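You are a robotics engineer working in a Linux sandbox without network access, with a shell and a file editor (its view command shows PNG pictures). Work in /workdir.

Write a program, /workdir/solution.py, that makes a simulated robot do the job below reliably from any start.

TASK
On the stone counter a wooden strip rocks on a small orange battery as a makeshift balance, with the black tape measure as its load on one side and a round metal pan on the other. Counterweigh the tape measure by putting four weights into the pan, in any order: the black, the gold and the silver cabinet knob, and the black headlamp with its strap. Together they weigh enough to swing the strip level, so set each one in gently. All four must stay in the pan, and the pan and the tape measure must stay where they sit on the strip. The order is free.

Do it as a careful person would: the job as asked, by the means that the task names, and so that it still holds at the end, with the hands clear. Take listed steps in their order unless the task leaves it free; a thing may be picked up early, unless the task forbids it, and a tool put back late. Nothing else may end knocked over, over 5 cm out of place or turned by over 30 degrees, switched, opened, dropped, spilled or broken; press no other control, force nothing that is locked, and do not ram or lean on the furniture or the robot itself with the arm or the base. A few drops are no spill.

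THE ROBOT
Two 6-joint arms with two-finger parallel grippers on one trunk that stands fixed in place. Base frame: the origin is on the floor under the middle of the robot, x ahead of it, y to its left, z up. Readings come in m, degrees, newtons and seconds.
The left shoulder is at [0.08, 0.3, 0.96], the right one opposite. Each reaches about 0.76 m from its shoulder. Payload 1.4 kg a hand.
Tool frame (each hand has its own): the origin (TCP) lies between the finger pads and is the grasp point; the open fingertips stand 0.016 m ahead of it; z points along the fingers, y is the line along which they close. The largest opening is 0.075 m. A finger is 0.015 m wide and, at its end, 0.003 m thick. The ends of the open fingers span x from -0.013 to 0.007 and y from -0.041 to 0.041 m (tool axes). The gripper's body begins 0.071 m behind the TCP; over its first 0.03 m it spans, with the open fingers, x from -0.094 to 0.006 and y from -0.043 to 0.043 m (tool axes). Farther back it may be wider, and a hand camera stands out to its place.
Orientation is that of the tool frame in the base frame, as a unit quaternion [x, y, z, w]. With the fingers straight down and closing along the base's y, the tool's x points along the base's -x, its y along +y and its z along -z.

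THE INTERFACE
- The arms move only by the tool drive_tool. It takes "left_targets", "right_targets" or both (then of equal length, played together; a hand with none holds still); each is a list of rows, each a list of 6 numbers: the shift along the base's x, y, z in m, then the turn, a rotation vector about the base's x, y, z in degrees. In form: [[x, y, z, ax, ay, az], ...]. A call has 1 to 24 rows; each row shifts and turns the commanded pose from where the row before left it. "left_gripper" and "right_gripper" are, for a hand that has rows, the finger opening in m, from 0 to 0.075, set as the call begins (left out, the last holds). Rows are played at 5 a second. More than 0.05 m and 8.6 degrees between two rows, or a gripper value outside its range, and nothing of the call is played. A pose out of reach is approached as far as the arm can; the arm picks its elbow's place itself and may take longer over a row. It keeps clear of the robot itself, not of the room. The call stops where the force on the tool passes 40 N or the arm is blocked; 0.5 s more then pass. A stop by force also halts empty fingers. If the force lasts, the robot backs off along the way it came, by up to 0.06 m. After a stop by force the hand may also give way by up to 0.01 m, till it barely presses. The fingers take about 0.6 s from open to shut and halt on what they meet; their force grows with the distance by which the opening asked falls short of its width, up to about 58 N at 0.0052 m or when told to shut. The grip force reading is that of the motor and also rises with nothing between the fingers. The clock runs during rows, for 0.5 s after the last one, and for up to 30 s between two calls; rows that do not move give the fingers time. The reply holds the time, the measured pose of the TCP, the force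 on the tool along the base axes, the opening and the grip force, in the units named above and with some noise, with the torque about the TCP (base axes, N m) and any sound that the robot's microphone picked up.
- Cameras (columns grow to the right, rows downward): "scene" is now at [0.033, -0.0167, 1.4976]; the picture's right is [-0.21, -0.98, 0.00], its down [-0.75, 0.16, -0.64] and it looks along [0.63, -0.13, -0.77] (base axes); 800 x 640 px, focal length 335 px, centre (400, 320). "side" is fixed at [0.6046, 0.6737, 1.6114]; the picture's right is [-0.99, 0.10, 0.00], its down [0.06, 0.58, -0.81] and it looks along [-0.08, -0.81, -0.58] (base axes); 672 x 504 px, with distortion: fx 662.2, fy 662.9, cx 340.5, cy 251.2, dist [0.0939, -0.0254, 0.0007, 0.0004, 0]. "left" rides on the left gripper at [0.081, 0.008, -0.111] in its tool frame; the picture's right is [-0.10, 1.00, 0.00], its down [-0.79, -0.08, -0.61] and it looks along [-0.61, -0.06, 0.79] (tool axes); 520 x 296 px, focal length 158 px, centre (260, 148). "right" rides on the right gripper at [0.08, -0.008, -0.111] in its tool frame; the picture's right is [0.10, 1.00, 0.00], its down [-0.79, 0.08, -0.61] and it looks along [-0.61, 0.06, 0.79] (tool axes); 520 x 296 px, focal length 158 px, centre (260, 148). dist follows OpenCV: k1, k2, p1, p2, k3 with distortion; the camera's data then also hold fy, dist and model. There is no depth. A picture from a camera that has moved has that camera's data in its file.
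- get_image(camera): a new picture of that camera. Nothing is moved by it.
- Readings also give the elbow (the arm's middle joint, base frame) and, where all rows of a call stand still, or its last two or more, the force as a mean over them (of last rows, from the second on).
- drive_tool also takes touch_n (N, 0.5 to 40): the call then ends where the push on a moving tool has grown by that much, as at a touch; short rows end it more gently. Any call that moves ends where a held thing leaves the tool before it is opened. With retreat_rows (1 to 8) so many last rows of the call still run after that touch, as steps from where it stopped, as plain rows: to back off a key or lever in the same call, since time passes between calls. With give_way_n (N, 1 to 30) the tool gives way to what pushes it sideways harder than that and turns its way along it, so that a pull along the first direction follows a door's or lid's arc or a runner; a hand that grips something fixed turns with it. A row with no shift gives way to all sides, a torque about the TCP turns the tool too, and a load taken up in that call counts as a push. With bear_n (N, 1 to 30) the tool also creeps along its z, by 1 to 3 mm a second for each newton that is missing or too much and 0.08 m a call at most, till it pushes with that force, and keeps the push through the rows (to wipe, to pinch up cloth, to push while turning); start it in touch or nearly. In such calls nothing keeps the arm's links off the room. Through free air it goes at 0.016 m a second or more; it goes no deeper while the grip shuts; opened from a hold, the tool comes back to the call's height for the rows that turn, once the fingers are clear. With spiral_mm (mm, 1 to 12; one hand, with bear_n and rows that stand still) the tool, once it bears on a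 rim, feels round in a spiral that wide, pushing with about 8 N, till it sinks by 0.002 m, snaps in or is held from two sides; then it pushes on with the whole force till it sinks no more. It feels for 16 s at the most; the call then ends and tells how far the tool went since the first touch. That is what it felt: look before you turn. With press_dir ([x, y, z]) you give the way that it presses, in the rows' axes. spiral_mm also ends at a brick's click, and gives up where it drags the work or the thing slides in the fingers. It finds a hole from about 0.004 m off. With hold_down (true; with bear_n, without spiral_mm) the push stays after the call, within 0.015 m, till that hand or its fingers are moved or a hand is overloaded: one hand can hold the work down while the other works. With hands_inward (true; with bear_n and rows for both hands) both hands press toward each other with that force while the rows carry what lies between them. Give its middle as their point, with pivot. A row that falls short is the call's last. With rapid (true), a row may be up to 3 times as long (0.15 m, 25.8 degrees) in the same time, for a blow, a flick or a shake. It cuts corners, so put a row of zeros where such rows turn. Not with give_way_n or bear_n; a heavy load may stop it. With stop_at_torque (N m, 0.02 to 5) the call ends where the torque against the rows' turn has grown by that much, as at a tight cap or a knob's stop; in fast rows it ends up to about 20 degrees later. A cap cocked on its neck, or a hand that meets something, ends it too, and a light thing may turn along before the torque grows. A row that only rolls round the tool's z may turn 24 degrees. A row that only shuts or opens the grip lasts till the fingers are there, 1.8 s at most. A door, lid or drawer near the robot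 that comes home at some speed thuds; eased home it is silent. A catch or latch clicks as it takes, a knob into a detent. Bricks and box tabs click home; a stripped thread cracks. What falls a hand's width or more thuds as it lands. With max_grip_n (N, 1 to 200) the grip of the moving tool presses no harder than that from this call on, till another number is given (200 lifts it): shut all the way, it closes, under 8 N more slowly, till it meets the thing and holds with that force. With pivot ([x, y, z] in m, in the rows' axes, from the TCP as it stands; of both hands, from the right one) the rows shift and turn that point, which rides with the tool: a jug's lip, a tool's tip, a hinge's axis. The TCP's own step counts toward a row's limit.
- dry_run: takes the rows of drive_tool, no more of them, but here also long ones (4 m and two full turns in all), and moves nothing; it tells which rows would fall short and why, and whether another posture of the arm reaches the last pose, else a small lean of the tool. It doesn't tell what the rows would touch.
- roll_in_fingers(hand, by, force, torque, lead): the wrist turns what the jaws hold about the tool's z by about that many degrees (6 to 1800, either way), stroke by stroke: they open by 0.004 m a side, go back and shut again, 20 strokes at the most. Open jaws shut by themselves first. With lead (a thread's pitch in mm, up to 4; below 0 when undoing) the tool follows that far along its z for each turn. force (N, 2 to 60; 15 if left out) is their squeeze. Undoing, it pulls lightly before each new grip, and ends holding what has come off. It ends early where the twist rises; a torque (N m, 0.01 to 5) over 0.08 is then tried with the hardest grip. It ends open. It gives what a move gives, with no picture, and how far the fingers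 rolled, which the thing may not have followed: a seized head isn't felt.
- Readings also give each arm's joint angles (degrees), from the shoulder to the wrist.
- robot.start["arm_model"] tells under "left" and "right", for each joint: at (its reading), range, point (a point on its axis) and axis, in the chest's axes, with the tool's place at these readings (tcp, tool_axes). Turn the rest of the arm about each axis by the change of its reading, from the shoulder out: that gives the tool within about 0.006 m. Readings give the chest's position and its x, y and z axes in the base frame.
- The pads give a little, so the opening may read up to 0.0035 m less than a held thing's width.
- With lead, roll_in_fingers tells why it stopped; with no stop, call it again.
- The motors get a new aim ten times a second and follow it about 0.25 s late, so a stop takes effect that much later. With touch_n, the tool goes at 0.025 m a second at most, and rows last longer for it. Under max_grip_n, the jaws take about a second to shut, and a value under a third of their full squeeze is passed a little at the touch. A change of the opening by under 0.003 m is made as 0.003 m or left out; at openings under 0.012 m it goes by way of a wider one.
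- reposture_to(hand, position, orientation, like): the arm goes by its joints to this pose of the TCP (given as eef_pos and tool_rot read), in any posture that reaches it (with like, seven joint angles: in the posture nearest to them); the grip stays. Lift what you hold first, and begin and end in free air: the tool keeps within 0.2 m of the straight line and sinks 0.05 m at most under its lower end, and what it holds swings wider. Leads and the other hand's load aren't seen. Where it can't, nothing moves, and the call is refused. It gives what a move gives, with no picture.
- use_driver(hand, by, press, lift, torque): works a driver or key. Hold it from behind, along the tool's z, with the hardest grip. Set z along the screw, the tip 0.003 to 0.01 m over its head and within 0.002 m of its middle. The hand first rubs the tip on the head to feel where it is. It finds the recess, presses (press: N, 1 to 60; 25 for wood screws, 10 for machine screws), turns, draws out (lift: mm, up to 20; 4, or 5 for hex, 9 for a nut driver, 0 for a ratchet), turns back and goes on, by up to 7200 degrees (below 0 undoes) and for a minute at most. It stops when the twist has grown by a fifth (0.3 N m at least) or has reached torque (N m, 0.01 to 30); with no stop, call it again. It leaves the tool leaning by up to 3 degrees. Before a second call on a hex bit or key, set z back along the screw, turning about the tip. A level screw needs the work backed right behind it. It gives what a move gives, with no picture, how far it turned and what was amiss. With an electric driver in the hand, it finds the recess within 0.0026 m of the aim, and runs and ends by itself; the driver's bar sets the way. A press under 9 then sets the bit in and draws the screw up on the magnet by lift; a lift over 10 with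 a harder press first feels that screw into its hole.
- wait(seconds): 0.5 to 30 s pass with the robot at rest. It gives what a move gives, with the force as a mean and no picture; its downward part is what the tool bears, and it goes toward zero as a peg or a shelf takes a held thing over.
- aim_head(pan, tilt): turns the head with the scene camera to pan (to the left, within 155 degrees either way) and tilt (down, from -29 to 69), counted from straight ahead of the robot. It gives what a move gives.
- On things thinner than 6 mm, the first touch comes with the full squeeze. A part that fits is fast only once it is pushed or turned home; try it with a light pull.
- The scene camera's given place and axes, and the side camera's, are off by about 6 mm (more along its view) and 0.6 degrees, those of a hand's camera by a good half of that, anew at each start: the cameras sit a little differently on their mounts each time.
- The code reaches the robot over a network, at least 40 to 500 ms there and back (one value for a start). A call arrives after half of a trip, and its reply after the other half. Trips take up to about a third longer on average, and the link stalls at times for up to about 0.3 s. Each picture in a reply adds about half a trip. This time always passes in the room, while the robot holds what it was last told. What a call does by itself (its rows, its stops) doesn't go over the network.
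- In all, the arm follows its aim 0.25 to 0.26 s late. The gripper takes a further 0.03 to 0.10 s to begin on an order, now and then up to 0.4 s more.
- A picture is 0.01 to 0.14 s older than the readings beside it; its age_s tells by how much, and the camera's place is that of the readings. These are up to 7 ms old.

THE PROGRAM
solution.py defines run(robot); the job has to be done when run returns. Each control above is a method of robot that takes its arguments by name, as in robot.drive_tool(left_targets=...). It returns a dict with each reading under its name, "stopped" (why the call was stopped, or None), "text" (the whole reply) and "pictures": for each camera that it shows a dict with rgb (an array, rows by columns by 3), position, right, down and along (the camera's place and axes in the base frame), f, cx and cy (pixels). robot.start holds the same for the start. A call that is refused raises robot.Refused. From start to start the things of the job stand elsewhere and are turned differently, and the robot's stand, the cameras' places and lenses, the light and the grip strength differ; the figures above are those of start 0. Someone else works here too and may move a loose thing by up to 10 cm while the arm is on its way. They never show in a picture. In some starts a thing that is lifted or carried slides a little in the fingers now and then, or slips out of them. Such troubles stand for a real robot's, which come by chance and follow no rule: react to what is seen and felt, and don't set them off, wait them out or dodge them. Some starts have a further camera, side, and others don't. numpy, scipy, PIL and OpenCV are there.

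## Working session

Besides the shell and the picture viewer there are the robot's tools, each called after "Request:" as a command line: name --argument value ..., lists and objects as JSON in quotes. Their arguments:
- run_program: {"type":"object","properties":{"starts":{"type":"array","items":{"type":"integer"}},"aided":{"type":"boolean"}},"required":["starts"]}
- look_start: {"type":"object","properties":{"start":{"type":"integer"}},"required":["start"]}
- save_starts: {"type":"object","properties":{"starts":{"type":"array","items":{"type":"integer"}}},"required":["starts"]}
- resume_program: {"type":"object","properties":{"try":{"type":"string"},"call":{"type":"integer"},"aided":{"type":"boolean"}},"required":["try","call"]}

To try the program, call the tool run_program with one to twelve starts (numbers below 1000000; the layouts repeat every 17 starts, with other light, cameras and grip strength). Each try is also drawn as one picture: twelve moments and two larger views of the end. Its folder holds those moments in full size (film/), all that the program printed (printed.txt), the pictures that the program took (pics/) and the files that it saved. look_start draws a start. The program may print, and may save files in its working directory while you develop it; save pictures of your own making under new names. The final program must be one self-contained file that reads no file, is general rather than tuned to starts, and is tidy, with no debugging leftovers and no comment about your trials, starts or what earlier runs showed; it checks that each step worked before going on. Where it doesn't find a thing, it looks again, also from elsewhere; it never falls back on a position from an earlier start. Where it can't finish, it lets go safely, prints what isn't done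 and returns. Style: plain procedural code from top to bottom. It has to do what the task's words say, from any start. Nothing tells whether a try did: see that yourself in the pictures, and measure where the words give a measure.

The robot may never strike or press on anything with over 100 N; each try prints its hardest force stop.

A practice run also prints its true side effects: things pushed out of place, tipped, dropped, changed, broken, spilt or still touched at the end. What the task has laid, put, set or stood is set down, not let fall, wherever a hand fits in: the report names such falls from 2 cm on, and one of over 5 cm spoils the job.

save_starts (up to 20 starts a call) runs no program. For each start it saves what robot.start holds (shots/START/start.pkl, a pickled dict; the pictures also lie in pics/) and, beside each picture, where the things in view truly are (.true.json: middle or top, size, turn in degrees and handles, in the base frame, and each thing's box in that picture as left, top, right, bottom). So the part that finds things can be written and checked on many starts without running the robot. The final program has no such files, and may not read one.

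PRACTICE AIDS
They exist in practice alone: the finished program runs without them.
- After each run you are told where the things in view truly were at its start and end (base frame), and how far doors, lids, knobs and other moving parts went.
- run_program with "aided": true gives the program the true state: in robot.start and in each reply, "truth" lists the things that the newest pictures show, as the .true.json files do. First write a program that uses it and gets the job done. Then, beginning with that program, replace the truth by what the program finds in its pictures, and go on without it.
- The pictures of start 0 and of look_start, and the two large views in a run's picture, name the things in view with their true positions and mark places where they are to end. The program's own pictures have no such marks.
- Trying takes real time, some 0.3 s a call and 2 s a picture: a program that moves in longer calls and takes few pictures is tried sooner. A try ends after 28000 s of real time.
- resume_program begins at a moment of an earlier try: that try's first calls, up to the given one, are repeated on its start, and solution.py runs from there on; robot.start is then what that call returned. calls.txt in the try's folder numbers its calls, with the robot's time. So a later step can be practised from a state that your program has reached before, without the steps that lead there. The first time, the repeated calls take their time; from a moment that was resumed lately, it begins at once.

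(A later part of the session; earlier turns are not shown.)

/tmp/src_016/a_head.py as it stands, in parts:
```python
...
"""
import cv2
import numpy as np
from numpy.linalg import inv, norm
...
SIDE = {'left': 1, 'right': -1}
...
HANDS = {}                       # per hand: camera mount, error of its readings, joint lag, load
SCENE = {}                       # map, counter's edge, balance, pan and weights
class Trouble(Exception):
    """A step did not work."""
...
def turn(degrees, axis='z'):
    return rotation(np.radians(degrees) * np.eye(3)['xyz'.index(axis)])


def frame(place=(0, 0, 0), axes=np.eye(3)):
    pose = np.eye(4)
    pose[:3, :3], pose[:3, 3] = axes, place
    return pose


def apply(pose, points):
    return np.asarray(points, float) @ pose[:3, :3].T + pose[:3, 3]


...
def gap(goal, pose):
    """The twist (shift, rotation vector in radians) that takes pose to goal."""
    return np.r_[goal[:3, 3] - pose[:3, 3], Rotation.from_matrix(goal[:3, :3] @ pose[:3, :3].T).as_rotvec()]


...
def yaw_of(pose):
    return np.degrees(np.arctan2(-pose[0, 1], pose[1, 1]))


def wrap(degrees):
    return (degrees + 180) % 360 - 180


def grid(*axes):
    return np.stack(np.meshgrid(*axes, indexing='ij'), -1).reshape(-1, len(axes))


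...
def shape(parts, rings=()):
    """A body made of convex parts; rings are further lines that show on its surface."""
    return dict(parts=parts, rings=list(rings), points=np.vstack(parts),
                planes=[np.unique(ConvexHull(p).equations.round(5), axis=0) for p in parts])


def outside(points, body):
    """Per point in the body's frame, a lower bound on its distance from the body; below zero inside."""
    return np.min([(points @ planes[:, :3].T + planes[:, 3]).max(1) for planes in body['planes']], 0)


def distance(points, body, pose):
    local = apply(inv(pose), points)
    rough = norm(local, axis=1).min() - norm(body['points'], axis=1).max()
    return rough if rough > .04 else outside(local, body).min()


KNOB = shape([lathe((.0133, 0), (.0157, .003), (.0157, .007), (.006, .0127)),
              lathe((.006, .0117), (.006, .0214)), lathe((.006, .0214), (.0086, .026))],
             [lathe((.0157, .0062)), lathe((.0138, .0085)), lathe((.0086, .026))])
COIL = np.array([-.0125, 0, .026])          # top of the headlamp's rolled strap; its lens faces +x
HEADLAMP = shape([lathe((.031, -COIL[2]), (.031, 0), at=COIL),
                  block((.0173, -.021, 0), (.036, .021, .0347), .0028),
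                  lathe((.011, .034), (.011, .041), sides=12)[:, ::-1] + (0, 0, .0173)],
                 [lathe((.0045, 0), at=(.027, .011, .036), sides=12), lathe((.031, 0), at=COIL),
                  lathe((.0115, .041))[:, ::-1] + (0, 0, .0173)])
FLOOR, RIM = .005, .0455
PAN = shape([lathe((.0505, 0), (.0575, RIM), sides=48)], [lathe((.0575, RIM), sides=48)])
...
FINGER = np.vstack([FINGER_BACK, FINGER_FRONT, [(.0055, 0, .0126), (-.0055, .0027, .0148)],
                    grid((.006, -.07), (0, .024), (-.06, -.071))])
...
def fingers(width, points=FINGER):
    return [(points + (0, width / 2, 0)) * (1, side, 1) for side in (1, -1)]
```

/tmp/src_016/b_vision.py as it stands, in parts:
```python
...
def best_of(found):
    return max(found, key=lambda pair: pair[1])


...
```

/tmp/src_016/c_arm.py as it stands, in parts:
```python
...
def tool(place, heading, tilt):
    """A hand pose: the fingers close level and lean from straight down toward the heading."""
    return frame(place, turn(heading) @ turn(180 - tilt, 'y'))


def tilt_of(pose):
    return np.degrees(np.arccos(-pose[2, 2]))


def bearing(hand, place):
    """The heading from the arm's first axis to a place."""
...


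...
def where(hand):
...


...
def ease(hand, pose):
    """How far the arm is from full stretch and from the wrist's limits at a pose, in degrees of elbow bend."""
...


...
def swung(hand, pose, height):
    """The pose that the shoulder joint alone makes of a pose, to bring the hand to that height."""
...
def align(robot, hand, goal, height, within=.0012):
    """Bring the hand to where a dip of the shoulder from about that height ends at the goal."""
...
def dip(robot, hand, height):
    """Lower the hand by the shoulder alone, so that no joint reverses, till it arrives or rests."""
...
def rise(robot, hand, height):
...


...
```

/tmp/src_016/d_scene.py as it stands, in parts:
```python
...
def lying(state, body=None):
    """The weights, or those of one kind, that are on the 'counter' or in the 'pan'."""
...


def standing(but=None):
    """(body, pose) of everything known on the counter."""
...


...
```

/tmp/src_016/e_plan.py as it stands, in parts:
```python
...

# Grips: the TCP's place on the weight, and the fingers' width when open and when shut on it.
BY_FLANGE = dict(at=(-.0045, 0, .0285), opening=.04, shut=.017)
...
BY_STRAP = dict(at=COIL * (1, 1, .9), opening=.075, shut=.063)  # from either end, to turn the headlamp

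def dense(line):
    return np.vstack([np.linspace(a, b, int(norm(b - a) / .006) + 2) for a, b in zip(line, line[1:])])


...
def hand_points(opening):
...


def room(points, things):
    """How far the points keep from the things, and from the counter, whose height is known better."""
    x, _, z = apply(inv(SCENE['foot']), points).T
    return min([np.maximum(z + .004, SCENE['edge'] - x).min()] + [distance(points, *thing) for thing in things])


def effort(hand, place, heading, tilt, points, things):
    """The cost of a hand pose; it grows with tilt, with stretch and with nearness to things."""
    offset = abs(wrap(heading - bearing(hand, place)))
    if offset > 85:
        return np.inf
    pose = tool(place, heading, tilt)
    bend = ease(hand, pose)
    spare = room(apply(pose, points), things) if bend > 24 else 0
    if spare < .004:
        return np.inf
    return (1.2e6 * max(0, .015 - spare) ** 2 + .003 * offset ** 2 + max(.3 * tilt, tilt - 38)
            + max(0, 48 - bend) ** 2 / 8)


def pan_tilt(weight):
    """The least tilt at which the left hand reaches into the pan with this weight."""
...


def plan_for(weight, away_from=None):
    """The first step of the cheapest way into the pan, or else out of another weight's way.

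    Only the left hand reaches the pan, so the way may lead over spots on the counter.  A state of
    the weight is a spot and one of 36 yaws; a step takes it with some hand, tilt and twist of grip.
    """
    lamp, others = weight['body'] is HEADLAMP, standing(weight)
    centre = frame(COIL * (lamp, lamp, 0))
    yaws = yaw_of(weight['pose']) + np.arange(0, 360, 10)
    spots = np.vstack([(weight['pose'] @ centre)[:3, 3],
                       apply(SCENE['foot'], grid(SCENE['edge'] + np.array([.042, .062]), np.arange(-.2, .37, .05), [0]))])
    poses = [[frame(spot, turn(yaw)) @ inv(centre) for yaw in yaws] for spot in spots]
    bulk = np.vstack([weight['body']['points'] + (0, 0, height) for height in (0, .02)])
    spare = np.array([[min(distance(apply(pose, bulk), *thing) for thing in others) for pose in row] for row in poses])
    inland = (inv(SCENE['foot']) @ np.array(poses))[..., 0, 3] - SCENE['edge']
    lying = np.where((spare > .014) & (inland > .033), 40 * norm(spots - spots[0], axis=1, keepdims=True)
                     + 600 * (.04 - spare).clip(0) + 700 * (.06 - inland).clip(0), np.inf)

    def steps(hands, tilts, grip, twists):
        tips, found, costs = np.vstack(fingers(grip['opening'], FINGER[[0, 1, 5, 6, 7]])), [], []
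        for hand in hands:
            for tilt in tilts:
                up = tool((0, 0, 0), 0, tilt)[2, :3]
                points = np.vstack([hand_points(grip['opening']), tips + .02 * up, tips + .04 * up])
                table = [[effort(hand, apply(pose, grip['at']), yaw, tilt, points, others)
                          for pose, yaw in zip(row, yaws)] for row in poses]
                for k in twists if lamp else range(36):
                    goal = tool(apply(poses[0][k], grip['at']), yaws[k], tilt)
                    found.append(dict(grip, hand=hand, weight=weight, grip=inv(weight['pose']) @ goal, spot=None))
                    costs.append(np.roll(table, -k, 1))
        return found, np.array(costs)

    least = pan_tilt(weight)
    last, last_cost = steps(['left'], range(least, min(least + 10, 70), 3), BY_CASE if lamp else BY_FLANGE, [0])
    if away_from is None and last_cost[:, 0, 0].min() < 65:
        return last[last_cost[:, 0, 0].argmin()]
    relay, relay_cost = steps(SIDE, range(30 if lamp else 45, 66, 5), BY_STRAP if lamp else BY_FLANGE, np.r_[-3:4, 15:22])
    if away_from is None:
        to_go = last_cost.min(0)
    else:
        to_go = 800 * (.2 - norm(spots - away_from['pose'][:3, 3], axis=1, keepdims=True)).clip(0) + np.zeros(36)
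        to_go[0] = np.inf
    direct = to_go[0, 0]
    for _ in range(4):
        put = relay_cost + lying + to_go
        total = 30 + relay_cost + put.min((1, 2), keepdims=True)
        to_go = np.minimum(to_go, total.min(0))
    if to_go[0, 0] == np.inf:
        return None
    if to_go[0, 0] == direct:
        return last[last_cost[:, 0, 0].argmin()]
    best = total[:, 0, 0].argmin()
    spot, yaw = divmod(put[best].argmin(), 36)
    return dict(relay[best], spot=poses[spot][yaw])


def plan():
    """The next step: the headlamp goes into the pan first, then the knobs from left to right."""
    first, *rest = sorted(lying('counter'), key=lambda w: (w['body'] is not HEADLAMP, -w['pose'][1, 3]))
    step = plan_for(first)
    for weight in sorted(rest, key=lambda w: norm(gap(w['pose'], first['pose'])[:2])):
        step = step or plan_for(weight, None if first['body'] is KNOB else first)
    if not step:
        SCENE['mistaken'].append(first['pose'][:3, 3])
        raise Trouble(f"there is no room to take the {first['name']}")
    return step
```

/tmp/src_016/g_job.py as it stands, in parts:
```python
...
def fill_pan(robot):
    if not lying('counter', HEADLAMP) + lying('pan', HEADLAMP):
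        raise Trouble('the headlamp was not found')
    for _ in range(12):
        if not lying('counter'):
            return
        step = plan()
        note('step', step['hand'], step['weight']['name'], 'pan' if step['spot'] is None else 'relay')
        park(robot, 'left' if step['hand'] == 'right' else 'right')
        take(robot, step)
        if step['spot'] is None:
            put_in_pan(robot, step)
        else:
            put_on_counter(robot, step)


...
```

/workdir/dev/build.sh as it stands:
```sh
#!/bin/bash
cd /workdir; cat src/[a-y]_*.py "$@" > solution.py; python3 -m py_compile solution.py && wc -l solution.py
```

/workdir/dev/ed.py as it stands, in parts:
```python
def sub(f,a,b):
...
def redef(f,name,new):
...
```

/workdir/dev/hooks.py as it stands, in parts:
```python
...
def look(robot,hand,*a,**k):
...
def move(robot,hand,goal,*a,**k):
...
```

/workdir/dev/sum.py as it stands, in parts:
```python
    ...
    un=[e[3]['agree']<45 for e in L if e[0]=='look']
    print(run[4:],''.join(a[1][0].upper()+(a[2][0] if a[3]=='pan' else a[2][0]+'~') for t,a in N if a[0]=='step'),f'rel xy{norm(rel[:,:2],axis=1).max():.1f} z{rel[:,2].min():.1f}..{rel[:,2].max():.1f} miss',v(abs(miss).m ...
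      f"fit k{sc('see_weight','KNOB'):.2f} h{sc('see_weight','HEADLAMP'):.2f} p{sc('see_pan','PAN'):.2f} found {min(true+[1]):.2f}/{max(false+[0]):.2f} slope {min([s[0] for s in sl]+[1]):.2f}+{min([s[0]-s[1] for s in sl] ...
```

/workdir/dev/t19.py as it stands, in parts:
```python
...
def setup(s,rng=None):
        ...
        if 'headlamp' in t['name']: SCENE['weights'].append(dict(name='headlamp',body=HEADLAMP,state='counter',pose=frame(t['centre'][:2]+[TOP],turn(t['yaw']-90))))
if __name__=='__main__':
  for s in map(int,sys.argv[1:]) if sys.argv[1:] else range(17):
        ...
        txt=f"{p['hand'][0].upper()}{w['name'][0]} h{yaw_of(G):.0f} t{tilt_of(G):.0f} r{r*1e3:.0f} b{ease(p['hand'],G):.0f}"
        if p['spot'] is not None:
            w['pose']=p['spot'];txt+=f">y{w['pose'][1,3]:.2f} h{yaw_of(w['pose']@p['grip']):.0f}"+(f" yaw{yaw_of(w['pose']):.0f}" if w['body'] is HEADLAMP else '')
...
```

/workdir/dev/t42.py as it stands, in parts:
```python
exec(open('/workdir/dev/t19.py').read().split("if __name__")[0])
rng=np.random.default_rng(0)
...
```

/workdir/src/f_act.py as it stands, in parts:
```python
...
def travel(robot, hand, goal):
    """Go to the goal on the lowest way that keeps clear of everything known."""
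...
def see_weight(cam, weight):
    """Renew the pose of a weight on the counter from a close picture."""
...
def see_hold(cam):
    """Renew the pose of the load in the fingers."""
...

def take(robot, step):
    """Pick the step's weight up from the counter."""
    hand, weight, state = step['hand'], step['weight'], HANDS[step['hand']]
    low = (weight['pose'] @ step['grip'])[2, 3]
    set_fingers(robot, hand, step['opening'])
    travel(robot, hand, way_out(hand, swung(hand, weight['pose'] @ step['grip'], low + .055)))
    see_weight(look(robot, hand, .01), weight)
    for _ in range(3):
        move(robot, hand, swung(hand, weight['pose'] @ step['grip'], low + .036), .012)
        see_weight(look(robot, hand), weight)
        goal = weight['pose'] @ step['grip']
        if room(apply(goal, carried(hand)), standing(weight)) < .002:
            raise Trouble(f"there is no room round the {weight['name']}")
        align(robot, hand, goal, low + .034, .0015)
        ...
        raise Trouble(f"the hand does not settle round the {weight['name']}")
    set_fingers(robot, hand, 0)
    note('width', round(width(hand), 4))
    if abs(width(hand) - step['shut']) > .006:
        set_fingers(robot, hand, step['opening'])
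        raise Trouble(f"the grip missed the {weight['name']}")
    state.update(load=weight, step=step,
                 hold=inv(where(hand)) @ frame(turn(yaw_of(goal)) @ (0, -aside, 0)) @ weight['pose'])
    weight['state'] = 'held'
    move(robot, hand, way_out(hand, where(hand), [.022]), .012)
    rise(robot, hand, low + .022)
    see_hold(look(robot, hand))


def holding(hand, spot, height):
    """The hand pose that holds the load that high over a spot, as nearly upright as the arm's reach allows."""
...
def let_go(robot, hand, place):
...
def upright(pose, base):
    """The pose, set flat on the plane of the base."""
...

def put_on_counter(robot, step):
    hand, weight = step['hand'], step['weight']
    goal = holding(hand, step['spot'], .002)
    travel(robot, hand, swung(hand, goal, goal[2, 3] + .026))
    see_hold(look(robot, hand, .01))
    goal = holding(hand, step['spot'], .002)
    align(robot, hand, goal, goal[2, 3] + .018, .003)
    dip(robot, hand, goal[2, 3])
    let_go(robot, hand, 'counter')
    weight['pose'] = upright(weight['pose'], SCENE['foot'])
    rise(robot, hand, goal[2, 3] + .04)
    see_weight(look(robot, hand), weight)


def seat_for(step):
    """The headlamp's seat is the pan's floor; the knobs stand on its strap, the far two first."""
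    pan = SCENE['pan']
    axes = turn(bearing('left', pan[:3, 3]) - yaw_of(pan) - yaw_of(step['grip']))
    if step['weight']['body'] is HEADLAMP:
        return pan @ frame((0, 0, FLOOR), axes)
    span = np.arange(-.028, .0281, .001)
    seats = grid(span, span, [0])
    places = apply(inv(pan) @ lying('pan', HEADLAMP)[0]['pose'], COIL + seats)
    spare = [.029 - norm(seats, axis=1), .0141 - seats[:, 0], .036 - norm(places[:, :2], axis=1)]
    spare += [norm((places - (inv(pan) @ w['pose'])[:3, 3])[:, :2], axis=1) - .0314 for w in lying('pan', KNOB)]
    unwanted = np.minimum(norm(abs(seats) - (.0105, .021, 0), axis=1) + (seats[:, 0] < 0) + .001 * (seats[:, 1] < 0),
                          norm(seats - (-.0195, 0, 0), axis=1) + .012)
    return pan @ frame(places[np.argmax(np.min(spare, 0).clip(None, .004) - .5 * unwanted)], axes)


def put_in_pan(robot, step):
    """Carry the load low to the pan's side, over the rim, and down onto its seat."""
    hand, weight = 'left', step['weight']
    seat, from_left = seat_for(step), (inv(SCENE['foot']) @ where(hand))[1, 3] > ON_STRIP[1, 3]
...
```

```bash
cd /workdir && python3 - <<'E'
exec(open('/workdir/dev/lib.py').read())
CASE=shape(HEADLAMP['parts'][1:])
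for k in (0,1,2,3,15,16,17,18):
    row=[]
    for tilt in range(30,66,5):
        g=tool(apply(frame(COIL*(1,1,0),turn(10*k))@inv(frame(COIL*(1,1,0))),BY_STRAP['at']),10*k,tilt)
        row.append('%4.1f/%4.1f'%tuple(1e3*outside(apply(g,hand_points(o)),CASE).min() for o in(.075,.062)))
    print(k,*row)
E
python3 dev/rep.py 017_start41 60 104 "note move" | cut -c1-170 | tail -22
```

```text
0 22.7/18.1 23.6/19.1 24.4/19.8 24.6/20.0 24.2/19.6 23.9/19.3 23.7/19.1 23.6/19.0
1 15.7/12.6 17.0/13.2 17.8/14.0 17.9/14.2 17.5/13.8 17.2/13.5 17.0/13.2 16.8/13.1
2  9.2/ 6.4 10.0/ 7.2 10.8/ 8.3 11.0/ 8.3 10.6/ 7.8 10.2/ 7.5  9.9/ 7.2  9.8/ 7.0
3  3.3/ 0.6  4.0/ 1.8  4.3/ 2.3  4.3/ 2.4  4.0/ 1.9  3.8/ 1.5  3.7/ 1.2  3.6/ 1.0
15  6.0/ 4.7  4.6/ 3.2  3.8/ 1.7  3.3/ 0.4  1.7/-1.4  0.7/-3.3 -1.1/-4.9 -2.2/-5.3
16 11.8/ 9.5 10.4/ 8.1  9.0/ 6.3  7.5/ 4.5  7.1/ 2.8  5.6/ 1.3  4.6/-0.5  3.2/-1.9
17 18.0/14.9 16.2/13.2 14.5/11.5 13.2/ 9.5 11.6/ 7.4 11.5/ 5.5 10.5/ 4.9  9.5/ 3.9
18 23.6/19.8 22.3/18.2 20.7/16.8 18.8/15.0 17.3/12.8 16.5/11.0 16.5/10.0 15.5/10.0
71     move l [574 52 1004] [2.3 0.3 10.4] [2.9, -0.5, 2.5]
74     move l [574 52 972] [0.6 1.9 -3.0] [0.0, 0.8, 2.1]
77     move l [572 54 969] [-0.4 1.7 -2.4] [5.0, -1.6, -0.9]
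78     move l [570 52 969] [-1.9 -0.2 -0.0] [-9.4, 4.7, -2.4]
79     move l [572 52 969] [0.4 0.1 -0.9] [2.9, -1.6, 2.5]
81     move l [572 53 949] [0.1 0.8 -0.8] [1.3, -0.6, 1.7]
82     move l [572 52 943] [-0.0 -1.1 1.5] [-1.9, 0.2, 0.8]
83     move l [572 53 938] [0.2 0.7 -0.9] [-1.0, 0.5, 1.2]
83 NOTE miss [ 0.6 -1.5  1.2]
87 NOTE width 0.0648
88     move l [569 52 954] [-2.3 0.5 -5.4] [0.6, 0.1, -3.2]
94 NOTE TROUBLE the left hand was stopped: stopped in row 7 (left hand): the held thing left the tool; the commanded pose is now the measured one
98     move l [570 138 1014] [-0.1 -0.6 -1.5] [7.7, -2.8, 0.9]
101     move l [288 478 992] [-1.6 0.7 0.3] [-3.5, -3.5, -4.0]
```

```bash
cd /workdir && cp -r src /tmp/src_017 && python3 - <<'E'
exec(open('/workdir/dev/ed.py').read())
import inspect
print(open('/workdir/dev/ed.py').read())
E
cat > dev/t43.py <<'E'
exec(open('/workdir/dev/t19.py').read().split("if __name__")[0])
src=open('/workdir/src/e_plan.py').read().replace('np.r_[-3:4, 15:22]',sys.argv[1]);exec(src)
for s in (1,2,3,4,5,6,7,9,11,12,13,15,16):
    setup(s);out=[]
    for k in range(6):
        try: p=plan()
        except Trouble as e: out.append(str(e));break
        w=p['weight'];G=w['pose']@p['grip'];r=room(apply(G,hand_points(p['opening'])),standing(w))
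        out.append(f"{p['hand'][0].upper()}{w['name'][0]} h{yaw_of(G):.0f} w{wrap(yaw_of(p['grip'])):.0f} t{tilt_of(G):.0f} r{r*1e3:.0f}")
        if p['spot'] is None: break
        w['pose']=p['spot']
    print(s,' | '.join(out),flush=True)
E
(python3 dev/t43.py 'np.r_[-2:3, 17:20]' > /tmp/a.txt &  python3 dev/t43.py 'np.r_[-2:3, 16:21]' > /tmp/b.txt; wait); cat /tmp/a.txt; echo; cat /tmp/b.txt
```

```text
def sub(f,a,b):
    f='/workdir/src/'+f;s=open(f).read();assert s.count(a)==1,(f,a,s.count(a));open(f,'w').write(s.replace(a,b))
def redef(f,name,new):
    import re
    f='/workdir/src/'+f;s=open(f).read();i=s.index(f'def {name}(');m=re.search(r'\n\n\n(?=\S)',s[i:]);j=i+m.start() if m else len(s.rstrip())
    open(f,'w').write(s[:i]+new.strip('\n')+s[j:])

1 Lh h10 w-170 t45 r9 | Rh h70 w-20 t50 r14 | Lh h30 w0 t55 r20
2 Lh h-67 w20 t45 r14 | Lh h-37 w0 t53 r20
3 Rh h71 w-20 t45 r15 | Lh h11 w0 t47 r21
4 Rh h0 w-180 t50 r15 | Lh h-100 w0 t47 r14
5 Lh h20 w-170 t50 r15 | Rh h70 w-20 t50 r14 | Lh h20 w0 t55 r22
6 Lh h-65 w20 t50 r7 | Lh h-35 w0 t55 r22
7 Lh h10 w-170 t45 r7 | Rh h70 w-20 t50 r14 | Lh h30 w0 t55 r18
9 Rh h65 w170 t50 r14 | Lh h-75 w20 t45 r15 | Lh h-35 w0 t57 r23
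11 Rh h43 w170 t50 r15 | Lh h-77 w20 t50 r14 | Lh h-37 w0 t57 r23
12 Rk h10 w10 t45 r16 | Rk h50 w50 t50 r11 | Rk h10 w50 t45 r15 | Rk h10 w50 t45 r15 | Rk h10 w50 t45 r15 | Rk h10 w50 t45 r15
13 Rh h-12 w170 t50 r15 | Lh h-72 w20 t45 r15 | Lh h-32 w0 t57 r23
15 Lh h6 w-170 t50 r13 | Rh h66 w-20 t50 r14 | Lh h16 w0 t55 r21
16 Rk h10 w10 t50 r18 | Rk h10 w10 t45 r20 | Rk h-20 w10 t45 r14 | Rk h-20 w10 t45 r14 | Rk h-20 w10 t45 r14 | Rk h-20 w10 t45 r14

1 Lh h-20 w160 t45 r15 | Lh h-80 w20 t50 r14 | Lh h-10 w0 t55 r22
2 Lh h-67 w20 t45 r14 | Lh h-37 w0 t53 r20
3 Rh h71 w-20 t45 r15 | Lh h11 w0 t47 r21
4 Rh h0 w-180 t50 r15 | Lh h-100 w0 t47 r14
5 Lh h30 w-160 t45 r15 | Rh h70 w-20 t50 r14 | Lh h20 w0 t55 r22
6 Lh h-65 w20 t50 r7 | Lh h-35 w0 t55 r22
7 Lh h-20 w160 t45 r13 | Lh h-80 w20 t50 r14 | Lh h-10 w0 t55 r22
9 Rh h55 w160 t50 r14 | Lh h-65 w20 t45 r15 | Lh h-35 w0 t57 r23
11 Rh h33 w160 t50 r15 | Lh h-67 w20 t45 r15 | Lh h-37 w0 t57 r23
12 Rk h10 w10 t45 r16 | Rk h50 w50 t50 r11 | Rk h10 w50 t45 r15 | Rk h10 w50 t45 r15 | Rk h10 w50 t45 r15 | Rk h10 w50 t45 r15
13 Rh h-12 w170 t50 r15 | Lh h-72 w20 t45 r15 | Lh h-32 w0 t57 r23
15 Lh h6 w-170 t50 r13 | Rh h66 w-20 t50 r14 | Lh h16 w0 t55 r21
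16 Rk h10 w10 t50 r18 | Rk h10 w10 t45 r20 | Rk h-20 w10 t45 r14 | Rk h-20 w10 t45 r14 | Rk h-20 w10 t45 r14 | Rk h-20 w10 t45 r14
```

```bash
cd /workdir && python3 - <<'E'
exec(open('/workdir/dev/ed.py').read())
s=open('/workdir/src/e_plan.py').read()
i=s.index('# Grips:');j=s.index('def dense')
s=s[:i]+'''# Grips: the TCP's place on the weight before the hand is twisted round the weight's axis, the twists
# in tens of degrees, and the fingers' width when open and when shut on it.
BY_FLANGE = [dict(at=(-.0045, 0, .0285), twists=range(36), opening=.04, shut=.017)]
BY_CASE = [dict(at=(.019, 0, .03), twists=[0], opening=.066, shut=.045)]            # clears the pan's rim
BY_STRAP = [dict(at=(x, 0, .0234), twists=twists, opening=.075, shut=.063)          # to turn the headlamp
            for x, twists in ((-.0165, range(-3, 4)), (-.0125, range(15, 22)))]
BY_EDGE = [dict(at=(x, -.0392 * side, .04), twists=[9 * side], opening=.04, shut=.021)    # only to pull it
           for x in (-.0195, -.0295) for side in (1, -1)]


'''+s[j:]
open('/workdir/src/e_plan.py','w').write(s)
sub('e_plan.py','''def room(points, things):''','''def swept(grip, tilt):
    """Points on the open hand, and on its fingertips' way down."""
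    tips, up = np.vstack(fingers(grip['opening'], FINGER[[0, 1, 5, 6, 7]])), tool((0, 0, 0), 0, tilt)[2, :3]
    return np.vstack([hand_points(grip['opening']), tips + .02 * up, tips + .04 * up])


def axis_of(weight):
    return frame(COIL * (1, 1, 0) * (weight['body'] is HEADLAMP))


def twisted(weight, grip, tilt):
    """Per twist of a grip: the twist, the hand's pose on the weight, and the cost of nearness to its case."""
    for k in grip['twists']:
        pose = axis_of(weight) @ frame(axes=turn(10 * k)) @ inv(axis_of(weight)) @ tool(grip['at'], 0, tilt)
        spare = outside(apply(pose, hand_points(grip['opening'])), CASE).min() if weight['body'] is HEADLAMP else 1
        if spare > .003:
            yield k, pose, 6e5 * max(0, .012 - spare) ** 2


def room(points, things):''')
redef('e_plan.py','effort','''
def effort(hand, pose, points, things):
    """The cost of a hand pose; it grows with tilt, with stretch and with nearness to things."""
    offset, tilt = abs(wrap(yaw_of(pose) - bearing(hand, pose[:3, 3]))), tilt_of(pose)
    bend = ease(hand, pose) if offset < 85 else 0
    spare = room(apply(pose, points), things) if bend > 24 else 0
    if spare < .004:
        return np.inf
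    return (1.2e6 * max(0, .015 - spare) ** 2 + .003 * offset ** 2 + max(.3 * tilt, tilt - 38)
            + max(0, 48 - bend) ** 2 / 8)
''')
redef('e_plan.py','plan_for','''
def plan_for(weight, away_from=None):
    """The first step of the cheapest way into the pan, or else out of another weight's way.

    Only the left hand reaches the pan, so the way may lead over spots on the counter.  A state of
    the weight is a spot and one of 36 yaws; a step takes it with some hand, tilt and twist of grip.
    """
    lamp, others, axis = weight['body'] is HEADLAMP, standing(weight), axis_of(weight)
    spots = np.vstack([(weight['pose'] @ axis)[:3, 3],
                       apply(SCENE['foot'], grid(SCENE['edge'] + np.array([.042, .062]), np.arange(-.2, .37, .05), [0]))])
    poses = np.array([[frame(spot, turn(yaw_of(weight['pose']) + 10 * k)) @ inv(axis) for k in range(36)]
                      for spot in spots])
    spare = np.array([[headroom(weight, pose) for pose in row] for row in poses])
    inland = (inv(SCENE['foot']) @ poses)[..., 0, 3] - SCENE['edge']
    lying_cost = np.where((spare > .014) & (inland > .033), 40 * norm(spots - spots[0], axis=1, keepdims=True)
                          + 600 * (.04 - spare).clip(0) + 700 * (.06 - inland).clip(0), np.inf)

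    def steps(hands, tilts, grips, then):
        found, costs = [], []
        for hand, tilt, grip in product(hands, tilts, grips):
            points, goals = swept(grip, tilt), poses @ tool(grip['at'], 0, tilt)
            table = np.array([[effort(hand, goal, points, others) for goal in row] for row in goals])
            for k, pose, cost in twisted(weight, grip, tilt):
                found.append(dict(grip, hand=hand, weight=weight, grip=pose, then=then))
                costs.append(np.roll(table, -k, 1) + cost)
        return found, np.array(costs)

    if away_from is None:
        least = pan_tilt(weight)
        last, last_cost = steps(['left'], range(least, min(least + 10, 70), 3), BY_CASE if lamp else BY_FLANGE, 'pan')
        to_go = last_cost.min(0)
        if to_go[0, 0] < 65:
            return last[last_cost[:, 0, 0].argmin()]
    else:
        apart = norm(spots - away_from['pose'][:3, 3], axis=1, keepdims=True) + np.zeros(36)
        to_go = np.where(apart > max(IN_THE_WAY, apart[0, 0]) + .02, 0, np.inf)
    relay, relay_cost = steps(SIDE, range(30 if lamp else 45, 66, 5), BY_STRAP if lamp else BY_FLANGE, 'counter')
    direct = to_go[0, 0]
    for _ in range(4):
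        put = relay_cost + lying_cost + to_go
        total = 30 + relay_cost + put.min((1, 2), keepdims=True)
        to_go = np.minimum(to_go, total.min(0))
    if to_go[0, 0] == np.inf:
        return None
    if to_go[0, 0] == direct:
        return last[last_cost[:, 0, 0].argmin()]
    best = total[:, 0, 0].argmin()
    return dict(relay[best], spot=poses[divmod(put[best].argmin(), 36)])


def plan_pull(lamp):
    """The cheapest step that pulls the headlamp from beside the balance toward the counter's edge."""
    others, found = standing(lamp), [(None, -1e3)]
    way = SCENE['edge'] + .042 - (inv(SCENE['foot']) @ lamp['pose'] @ axis_of(lamp))[0, 3]
    for aside in np.arange(-2, 3) * .6 * way if way < -.012 else []:
        track = [frame(SCENE['foot'][:3, :3] @ (way, aside, 0) * part) @ lamp['pose'] for part in (0, .3, .6, 1)]
        spare = [min(distance(apply(pose, HEADLAMP['points']), *thing) for thing in others) for pose in track]
        if min(spare) < min(spare[0] - .001, .008):
            continue
        for hand, tilt, grip in product(SIDE, range(35, 66, 5), BY_STRAP + BY_EDGE):
            for _, pose, cost in twisted(lamp, grip, tilt):
                cost += sum(effort(hand, place @ pose, swept(grip, tilt), others) for place in track)
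                cost += 200 * abs(aside) + 3e3 * max(0, .035 - headroom(lamp, track[-1])) + 60 * (len(grip['twists']) < 2)
                found.append((dict(grip, hand=hand, weight=lamp, grip=pose, then='pull', spot=track[-1]), -cost))
    return best_of(found)[0]
''')
sub('e_plan.py','''def effort(hand''','''def headroom(weight, pose):
    """How far a weight at this pose, and lifted off it, keeps from everything else."""
    points = apply(pose, np.vstack([weight['body']['points'] + (0, 0, height) for height in (0, .02)]))
    return min(distance(points, *thing) for thing in standing(weight))


def effort(hand''')
redef('e_plan.py','plan','''
def plan():
    """The next step: the headlamp goes into the pan first, then the knobs from left to right."""
    first, *rest = sorted(lying('counter'), key=lambda w: (w['body'] is not HEADLAMP, -w['pose'][1, 3]))
    lamp = first['body'] is HEADLAMP
    pull = plan_pull(first) if lamp else None
    step = pull if pull and headroom(first, first['pose']) < .012 else plan_for(first) or pull
    for weight in sorted(rest, key=lambda w: norm(gap(w['pose'], first['pose'])[:2])):
        if not lamp:
            step = step or plan_for(weight)
        elif norm(gap(weight['pose'], first['pose'])[:2]) < IN_THE_WAY:
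            step = step or plan_for(weight, first)
    if not step:
        SCENE['mistaken'].append(first['pose'][:3, 3])
        raise Trouble(f"there is no room to take the {first['name']}")
    return step
''')
sub('e_plan.py','''

def dense(line)''','''IN_THE_WAY = .16                 # a knob this near the headlamp may hinder the hand


def dense(line)''')
sub('a_head.py','import cv2\n','from itertools import product\n\nimport cv2\n')
sub('a_head.py','FLOOR, RIM =',"CASE = shape(HEADLAMP['parts'][1:])\nFLOOR, RIM =")
# acting
sub('f_act.py','''def take(robot, step):
    """Pick the step's weight up from the counter."""''','''def grasp(robot, step):
    """Shut the fingers on the step's weight."""''')
sub('f_act.py','''    weight['state'] = 'held'
    move(''','''    weight['state'] = 'held'


def lift(robot, hand):
    low = where(hand)[2, 3]
    move(''')
redef('f_act.py','put_on_counter','''
def leave_on_counter(robot, hand):
    weight = HANDS[hand]['load']
    let_go(robot, hand, 'counter')
    weight['pose'] = upright(weight['pose'], SCENE['foot'])
    rise(robot, hand, where(hand)[2, 3] + .04)
    see_weight(look(robot, hand), weight)


def pull(robot, step):
    """Slide the load over the counter to its spot."""
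    hand = step['hand']
    start, shift = where(hand), gap(step['spot'], step['weight']['pose'])[:3]
    try:
        for part in np.linspace(0, 1, int(norm(shift) / .012) + 2)[1:]:
            move(robot, hand, frame(shift * part) @ start, .006)
    finally:
        leave_on_counter(robot, hand)


def put_on_counter(robot, step):
    hand = step['hand']
    goal = holding(hand, step['spot'], .002)
    travel(robot, hand, swung(hand, goal, goal[2, 3] + .026))
    see_hold(look(robot, hand, .01))
    goal = holding(hand, step['spot'], .002)
    align(robot, hand, goal, goal[2, 3] + .018, .003)
    dip(robot, hand, goal[2, 3])
    leave_on_counter(robot, hand)
''')
redef('f_act.py','seat_for','''
def seat_for(step):
    """The headlamp's seat is the pan's floor; the knobs stand on its strap, the far two first.

    All seats lie a little toward the strip's end, where the weights have more leverage.
    """
    pan = SCENE['pan']
    axes = turn(bearing('left', pan[:3, 3]) - yaw_of(pan) - yaw_of(step['grip']))
    if step['weight']['body'] is HEADLAMP:
        return pan @ frame(axes @ (0, .005, FLOOR), axes)
    span = np.arange(-.028, .0281, .001)
    seats = grid(span, span, [0])
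    places = apply(inv(pan) @ lying('pan', HEADLAMP)[0]['pose'], COIL + seats)
    spare = [.029 - norm(seats, axis=1), .0141 - seats[:, 0], .036 - norm(places[:, :2], axis=1)]
    spare += [norm((places - (inv(pan) @ w['pose'])[:3, 3])[:, :2], axis=1) - .0314 for w in lying('pan', KNOB)]
    unwanted = np.min([norm(seats - (x, y, 0), axis=1) + later
                       for x, y, later in ((.0105, .022, 0), (.0105, -.016, .001), (-.0195, .003, .012))], 0)
    return pan @ frame(places[np.argmax(np.min(spare, 0).clip(None, .004) - .5 * unwanted)], axes)
''')
sub('g_job.py',"'pan' if step['spot'] is None else 'relay')","step['then'])")
sub('g_job.py','''        take(robot, step)
        if step['spot'] is None:
            put_in_pan(robot, step)
        else:
            put_on_counter(robot, step)
''','''        grasp(robot, step)
        if step['then'] == 'pull':
            pull(robot, step)
            continue
        lift(robot, step['hand'])
        if step['then'] == 'pan':
            put_in_pan(robot, step)
        else:
            put_on_counter(robot, step)
''')
sub('e_plan.py','''    pull = plan_pull(first) if lamp else None
    step = pull if pull and headroom(first, first['pose']) < .012 else plan_for(first) or pull
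''','''    step = plan_pull(first) if lamp and headroom(first, first['pose']) < .012 else None
    step = step or plan_for(first) or (plan_pull(first) if lamp else None)
''')
E
sed -i "s/if p\['spot'\] is not None:/if p['then']!='pan':/; s/txt=f\"{p\['hand'\]\[0\].upper()}{w\['name'\]\[0\]} h{yaw_of(G):.0f}/txt=f\"{p['hand'][0].upper()}{w['name'][0]}{'P' if p['then']=='pull' else ''} h{yaw_of(G):.0f} w{yaw_of(p['grip']):.0f}/" dev/t19.py
sed -i "s/a\[2\]\[0\] if a\[3\]=='pan' else a\[2\]\[0\]+'~'/a[2][0]+dict(pan='',pull='<').get(a[3],'~')/" dev/sum.py
(python3 dev/t19.py 1 2 3 4 5 6 7 > /tmp/a.txt 2>&1 & python3 dev/t19.py 9 11 12 13 15 16 0 > /tmp/b.txt 2>&1; wait); cat /tmp/a.txt /tmp/b.txt | sed 's/| Lk.*//' | cut -c1-250
```

```text
1 48s Lh h-20 w160 t40 r14 b52>y0.26 h60 yaw-100 | Lh h-70 w30 t45 r15 b43>y0.32 h20 yaw-10 | Lh h-10 w-0 t55 r22 b85 
2 29s Lh h-67 w20 t40 r14 b51>y0.13 h-17 yaw-37 | Lh h-37 w-0 t53 r20 b76 
3 28s Rh h71 w-20 t40 r14 b45>y0.02 h1 yaw21 | Lh h21 w-0 t47 r21 b49 
4 34s Rh h0 w180 t50 r15 b46>y0.06 h80 yaw-100 | Lh h-100 w-0 t47 r14 b39 
5 48s Lh h20 w-170 t50 r15 b62>y0.03 h-80 yaw90 | Rh h70 w-20 t50 r14 b51>y0.02 h0 yaw20 | Lh h20 w-0 t55 r22 b44 
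6 31s Lh h-55 w30 t50 r11 b55>y0.06 h-5 yaw-35 | Lh h-35 w-0 t55 r22 b76 
7 40s Lh h-20 w160 t40 r13 b52>y0.26 h60 yaw-100 | Lh h-70 w30 t45 r15 b43>y0.32 h20 yaw-10 | Lh h-10 w-0 t55 r22 b85 
9 53s Rh h65 w170 t50 r14 b42>y0.01 h75 yaw-95 | Lh h-75 w20 t45 r15 b44>y0.01 h-15 yaw-35 | Lh h-35 w-0 t57 r23 b71 
11 54s Rh h43 w170 t50 r15 b58>y0.01 h73 yaw-97 | Lh h-77 w20 t45 r15 b42>y0.01 h-17 yaw-37 | Lh h-37 w-0 t57 r23 b71 
12 46s Lh h-13 w160 t55 r16 b42>y0.21 h57 yaw-103 | Lh h-73 w30 t50 r14 b30>y0.27 h17 yaw-13 | Lh h-13 w-0 t67 r16 b85 
13 49s Rh h-12 w170 t50 r15 b44>y0.01 h78 yaw-92 | Lh h-72 w20 t45 r15 b48>y0.01 h-12 yaw-32 | Lh h-32 w-0 t57 r23 b71 
15 49s Lh h6 w-170 t50 r13 b44>y0.08 h-84 yaw86 | Rh h66 w-20 t50 r14 b44>y0.02 h-4 yaw16 | Lh h16 w-0 t55 r21 b49 
16 48s Rh h64 w160 t50 r10 b28>y0.01 h64 yaw-96 | Lh h-66 w30 t50 r14 b37>y0.01 h-6 yaw-36 | Lh h-36 w-0 t67 r16 b68 | Rk h10 w10 t50 r20 b54>y-0.08 h20 
0 9s Lh h22 w-0 t67 r24 b53 
```

```bash
cd /workdir && cat > dev/t44.py <<'E'
exec(open('/workdir/dev/t19.py').read().split("if __name__")[0])
rng=np.random.default_rng(int(sys.argv[1]));n=0
while n<7:
    s=rng.integers(17);setup(s);w=lying('counter',HEADLAMP)[0]
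    a,r=rng.uniform(0,2*np.pi),rng.uniform(.05,.1)
    w['pose']=frame(w['pose'][:3,3]+(r*np.cos(a),r*np.sin(a),0),turn(yaw_of(w['pose'])+rng.uniform(-4,4)))
    x,y,_=apply(inv(SCENE['foot']),w['pose'][:3,3])
    if x<-.09 or x>-.03: continue
    if min(distance(apply(w['pose'],HEADLAMP['points']),*t) for t in standing(w))<.003: continue
    n+=1;out=[f"{s} ({x*1e3:.0f},{y*1e3:.0f},{yaw_of(w['pose']):.0f}) hr{headroom(w,w['pose'])*1e3:.0f}"];t0=time.time()
    for k in range(7):
        try: p=plan()
        except Trouble as e: out.append(str(e));break
        u=p['weight'];G=u['pose']@p['grip'];r=room(apply(G,hand_points(p['opening'])),standing(u))
        out.append(f"{p['hand'][0].upper()}{u['name'][0]}{'P' if p['then']=='pull' else ''} h{yaw_of(G):.0f} w{yaw_of(p['grip']):.0f} t{tilt_of(G):.0f} r{r*1e3:.0f}"+(f" >{np.round(apply(inv(SCENE['foot']),p['spot'][:3,3])[:2]*1e3)}" if p['then']=='pull' else ''))
        if p['then']=='pan': break
        u['pose']=p['spot']
    print(f'{time.time()-t0:.0f}s',' | '.join(out),flush=True)
E
(timeout 560 python3 dev/t44.py 1 > /tmp/a.txt 2>&1 & timeout 560 python3 dev/t44.py 2 > /tmp/b.txt 2>&1; wait); cat /tmp/a.txt /tmp/b.txt | cut -c1-250
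```

```text
22s 2 (-87,169,-88) hr6 | LhP h2 w90 t35 r25 >[-118.  169.] | Lh h-68 w20 t35 r14 | Lh h2 w-0 t53 r22
20s 3 (-69,-14,90) hr9 | RhP h-0 w-90 t40 r22 >[-118.   45.] | Rh h80 w-10 t40 r14 | Lh h10 w-0 t47 r21
5s 10 (-73,131,-75) hr2 | LhP h15 w90 t40 r31 >[-115.  131.] | Lh h-75 w-0 t53 r13
40s 7 (-84,155,-180) hr-4 | LhP h10 w-170 t50 r15 >[-130.  155.] | Lh h-20 w160 t35 r14 | Lh h-70 w30 t40 r14 | Lh h-10 w-0 t55 r22
15s 0 (-88,58,26) hr17 | Rh h46 w20 t50 r14 | Lh h-4 w-0 t67 r24
6s 10 (-71,150,-76) hr-4 | LhP h14 w90 t40 r25 >[-115.  150.] | Lh h-76 w-0 t53 r13
6s 14 (-61,195,-85) hr-11 | LhP h5 w90 t50 r13 >[-117.  195.] | Lh h-85 w-0 t47 r19
18s 0 (-80,175,23) hr-10 | LhP h3 w-20 t45 r15 >[-107.  207.] | Lh h23 w-0 t67 r14
37s 11 (-74,148,-124) hr-5 | LhP h-34 w90 t40 r27 >[-125.  148.] | Rh h46 w170 t50 r15 | Lh h-74 w20 t45 r15 | Lh h-34 w-0 t57 r23
14s 0 (-87,57,26) hr17 | Rh h46 w20 t50 r15 | Lh h-4 w-0 t67 r24
4s 0 (-81,151,26) hr-6 | LhP h6 w-20 t50 r15 >[-107.  120.] | Lh h26 w-0 t67 r24
40s 1 (-85,150,180) hr-3 | LhP h10 w-170 t50 r15 >[-130.  150.] | Lh h-20 w160 t35 r14 | Lh h-70 w30 t40 r14 | Lh h-10 w-0 t55 r22
38s 11 (-82,168,-126) hr-4 | LhP h-36 w90 t35 r31 >[-125.  168.] | Rh h44 w170 t50 r15 | Lh h-76 w20 t45 r15 | Lh h-36 w-0 t57 r23
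21s 6 (-81,123,-86) hr11 | LhP h4 w90 t40 r31 >[-117.  123.] | Lh h-66 w20 t35 r14 | Lh h-26 w-0 t55 r22
```

```bash
cd /workdir && dev/build.sh dev/hooks.py
```

```text
1177 solution.py
```

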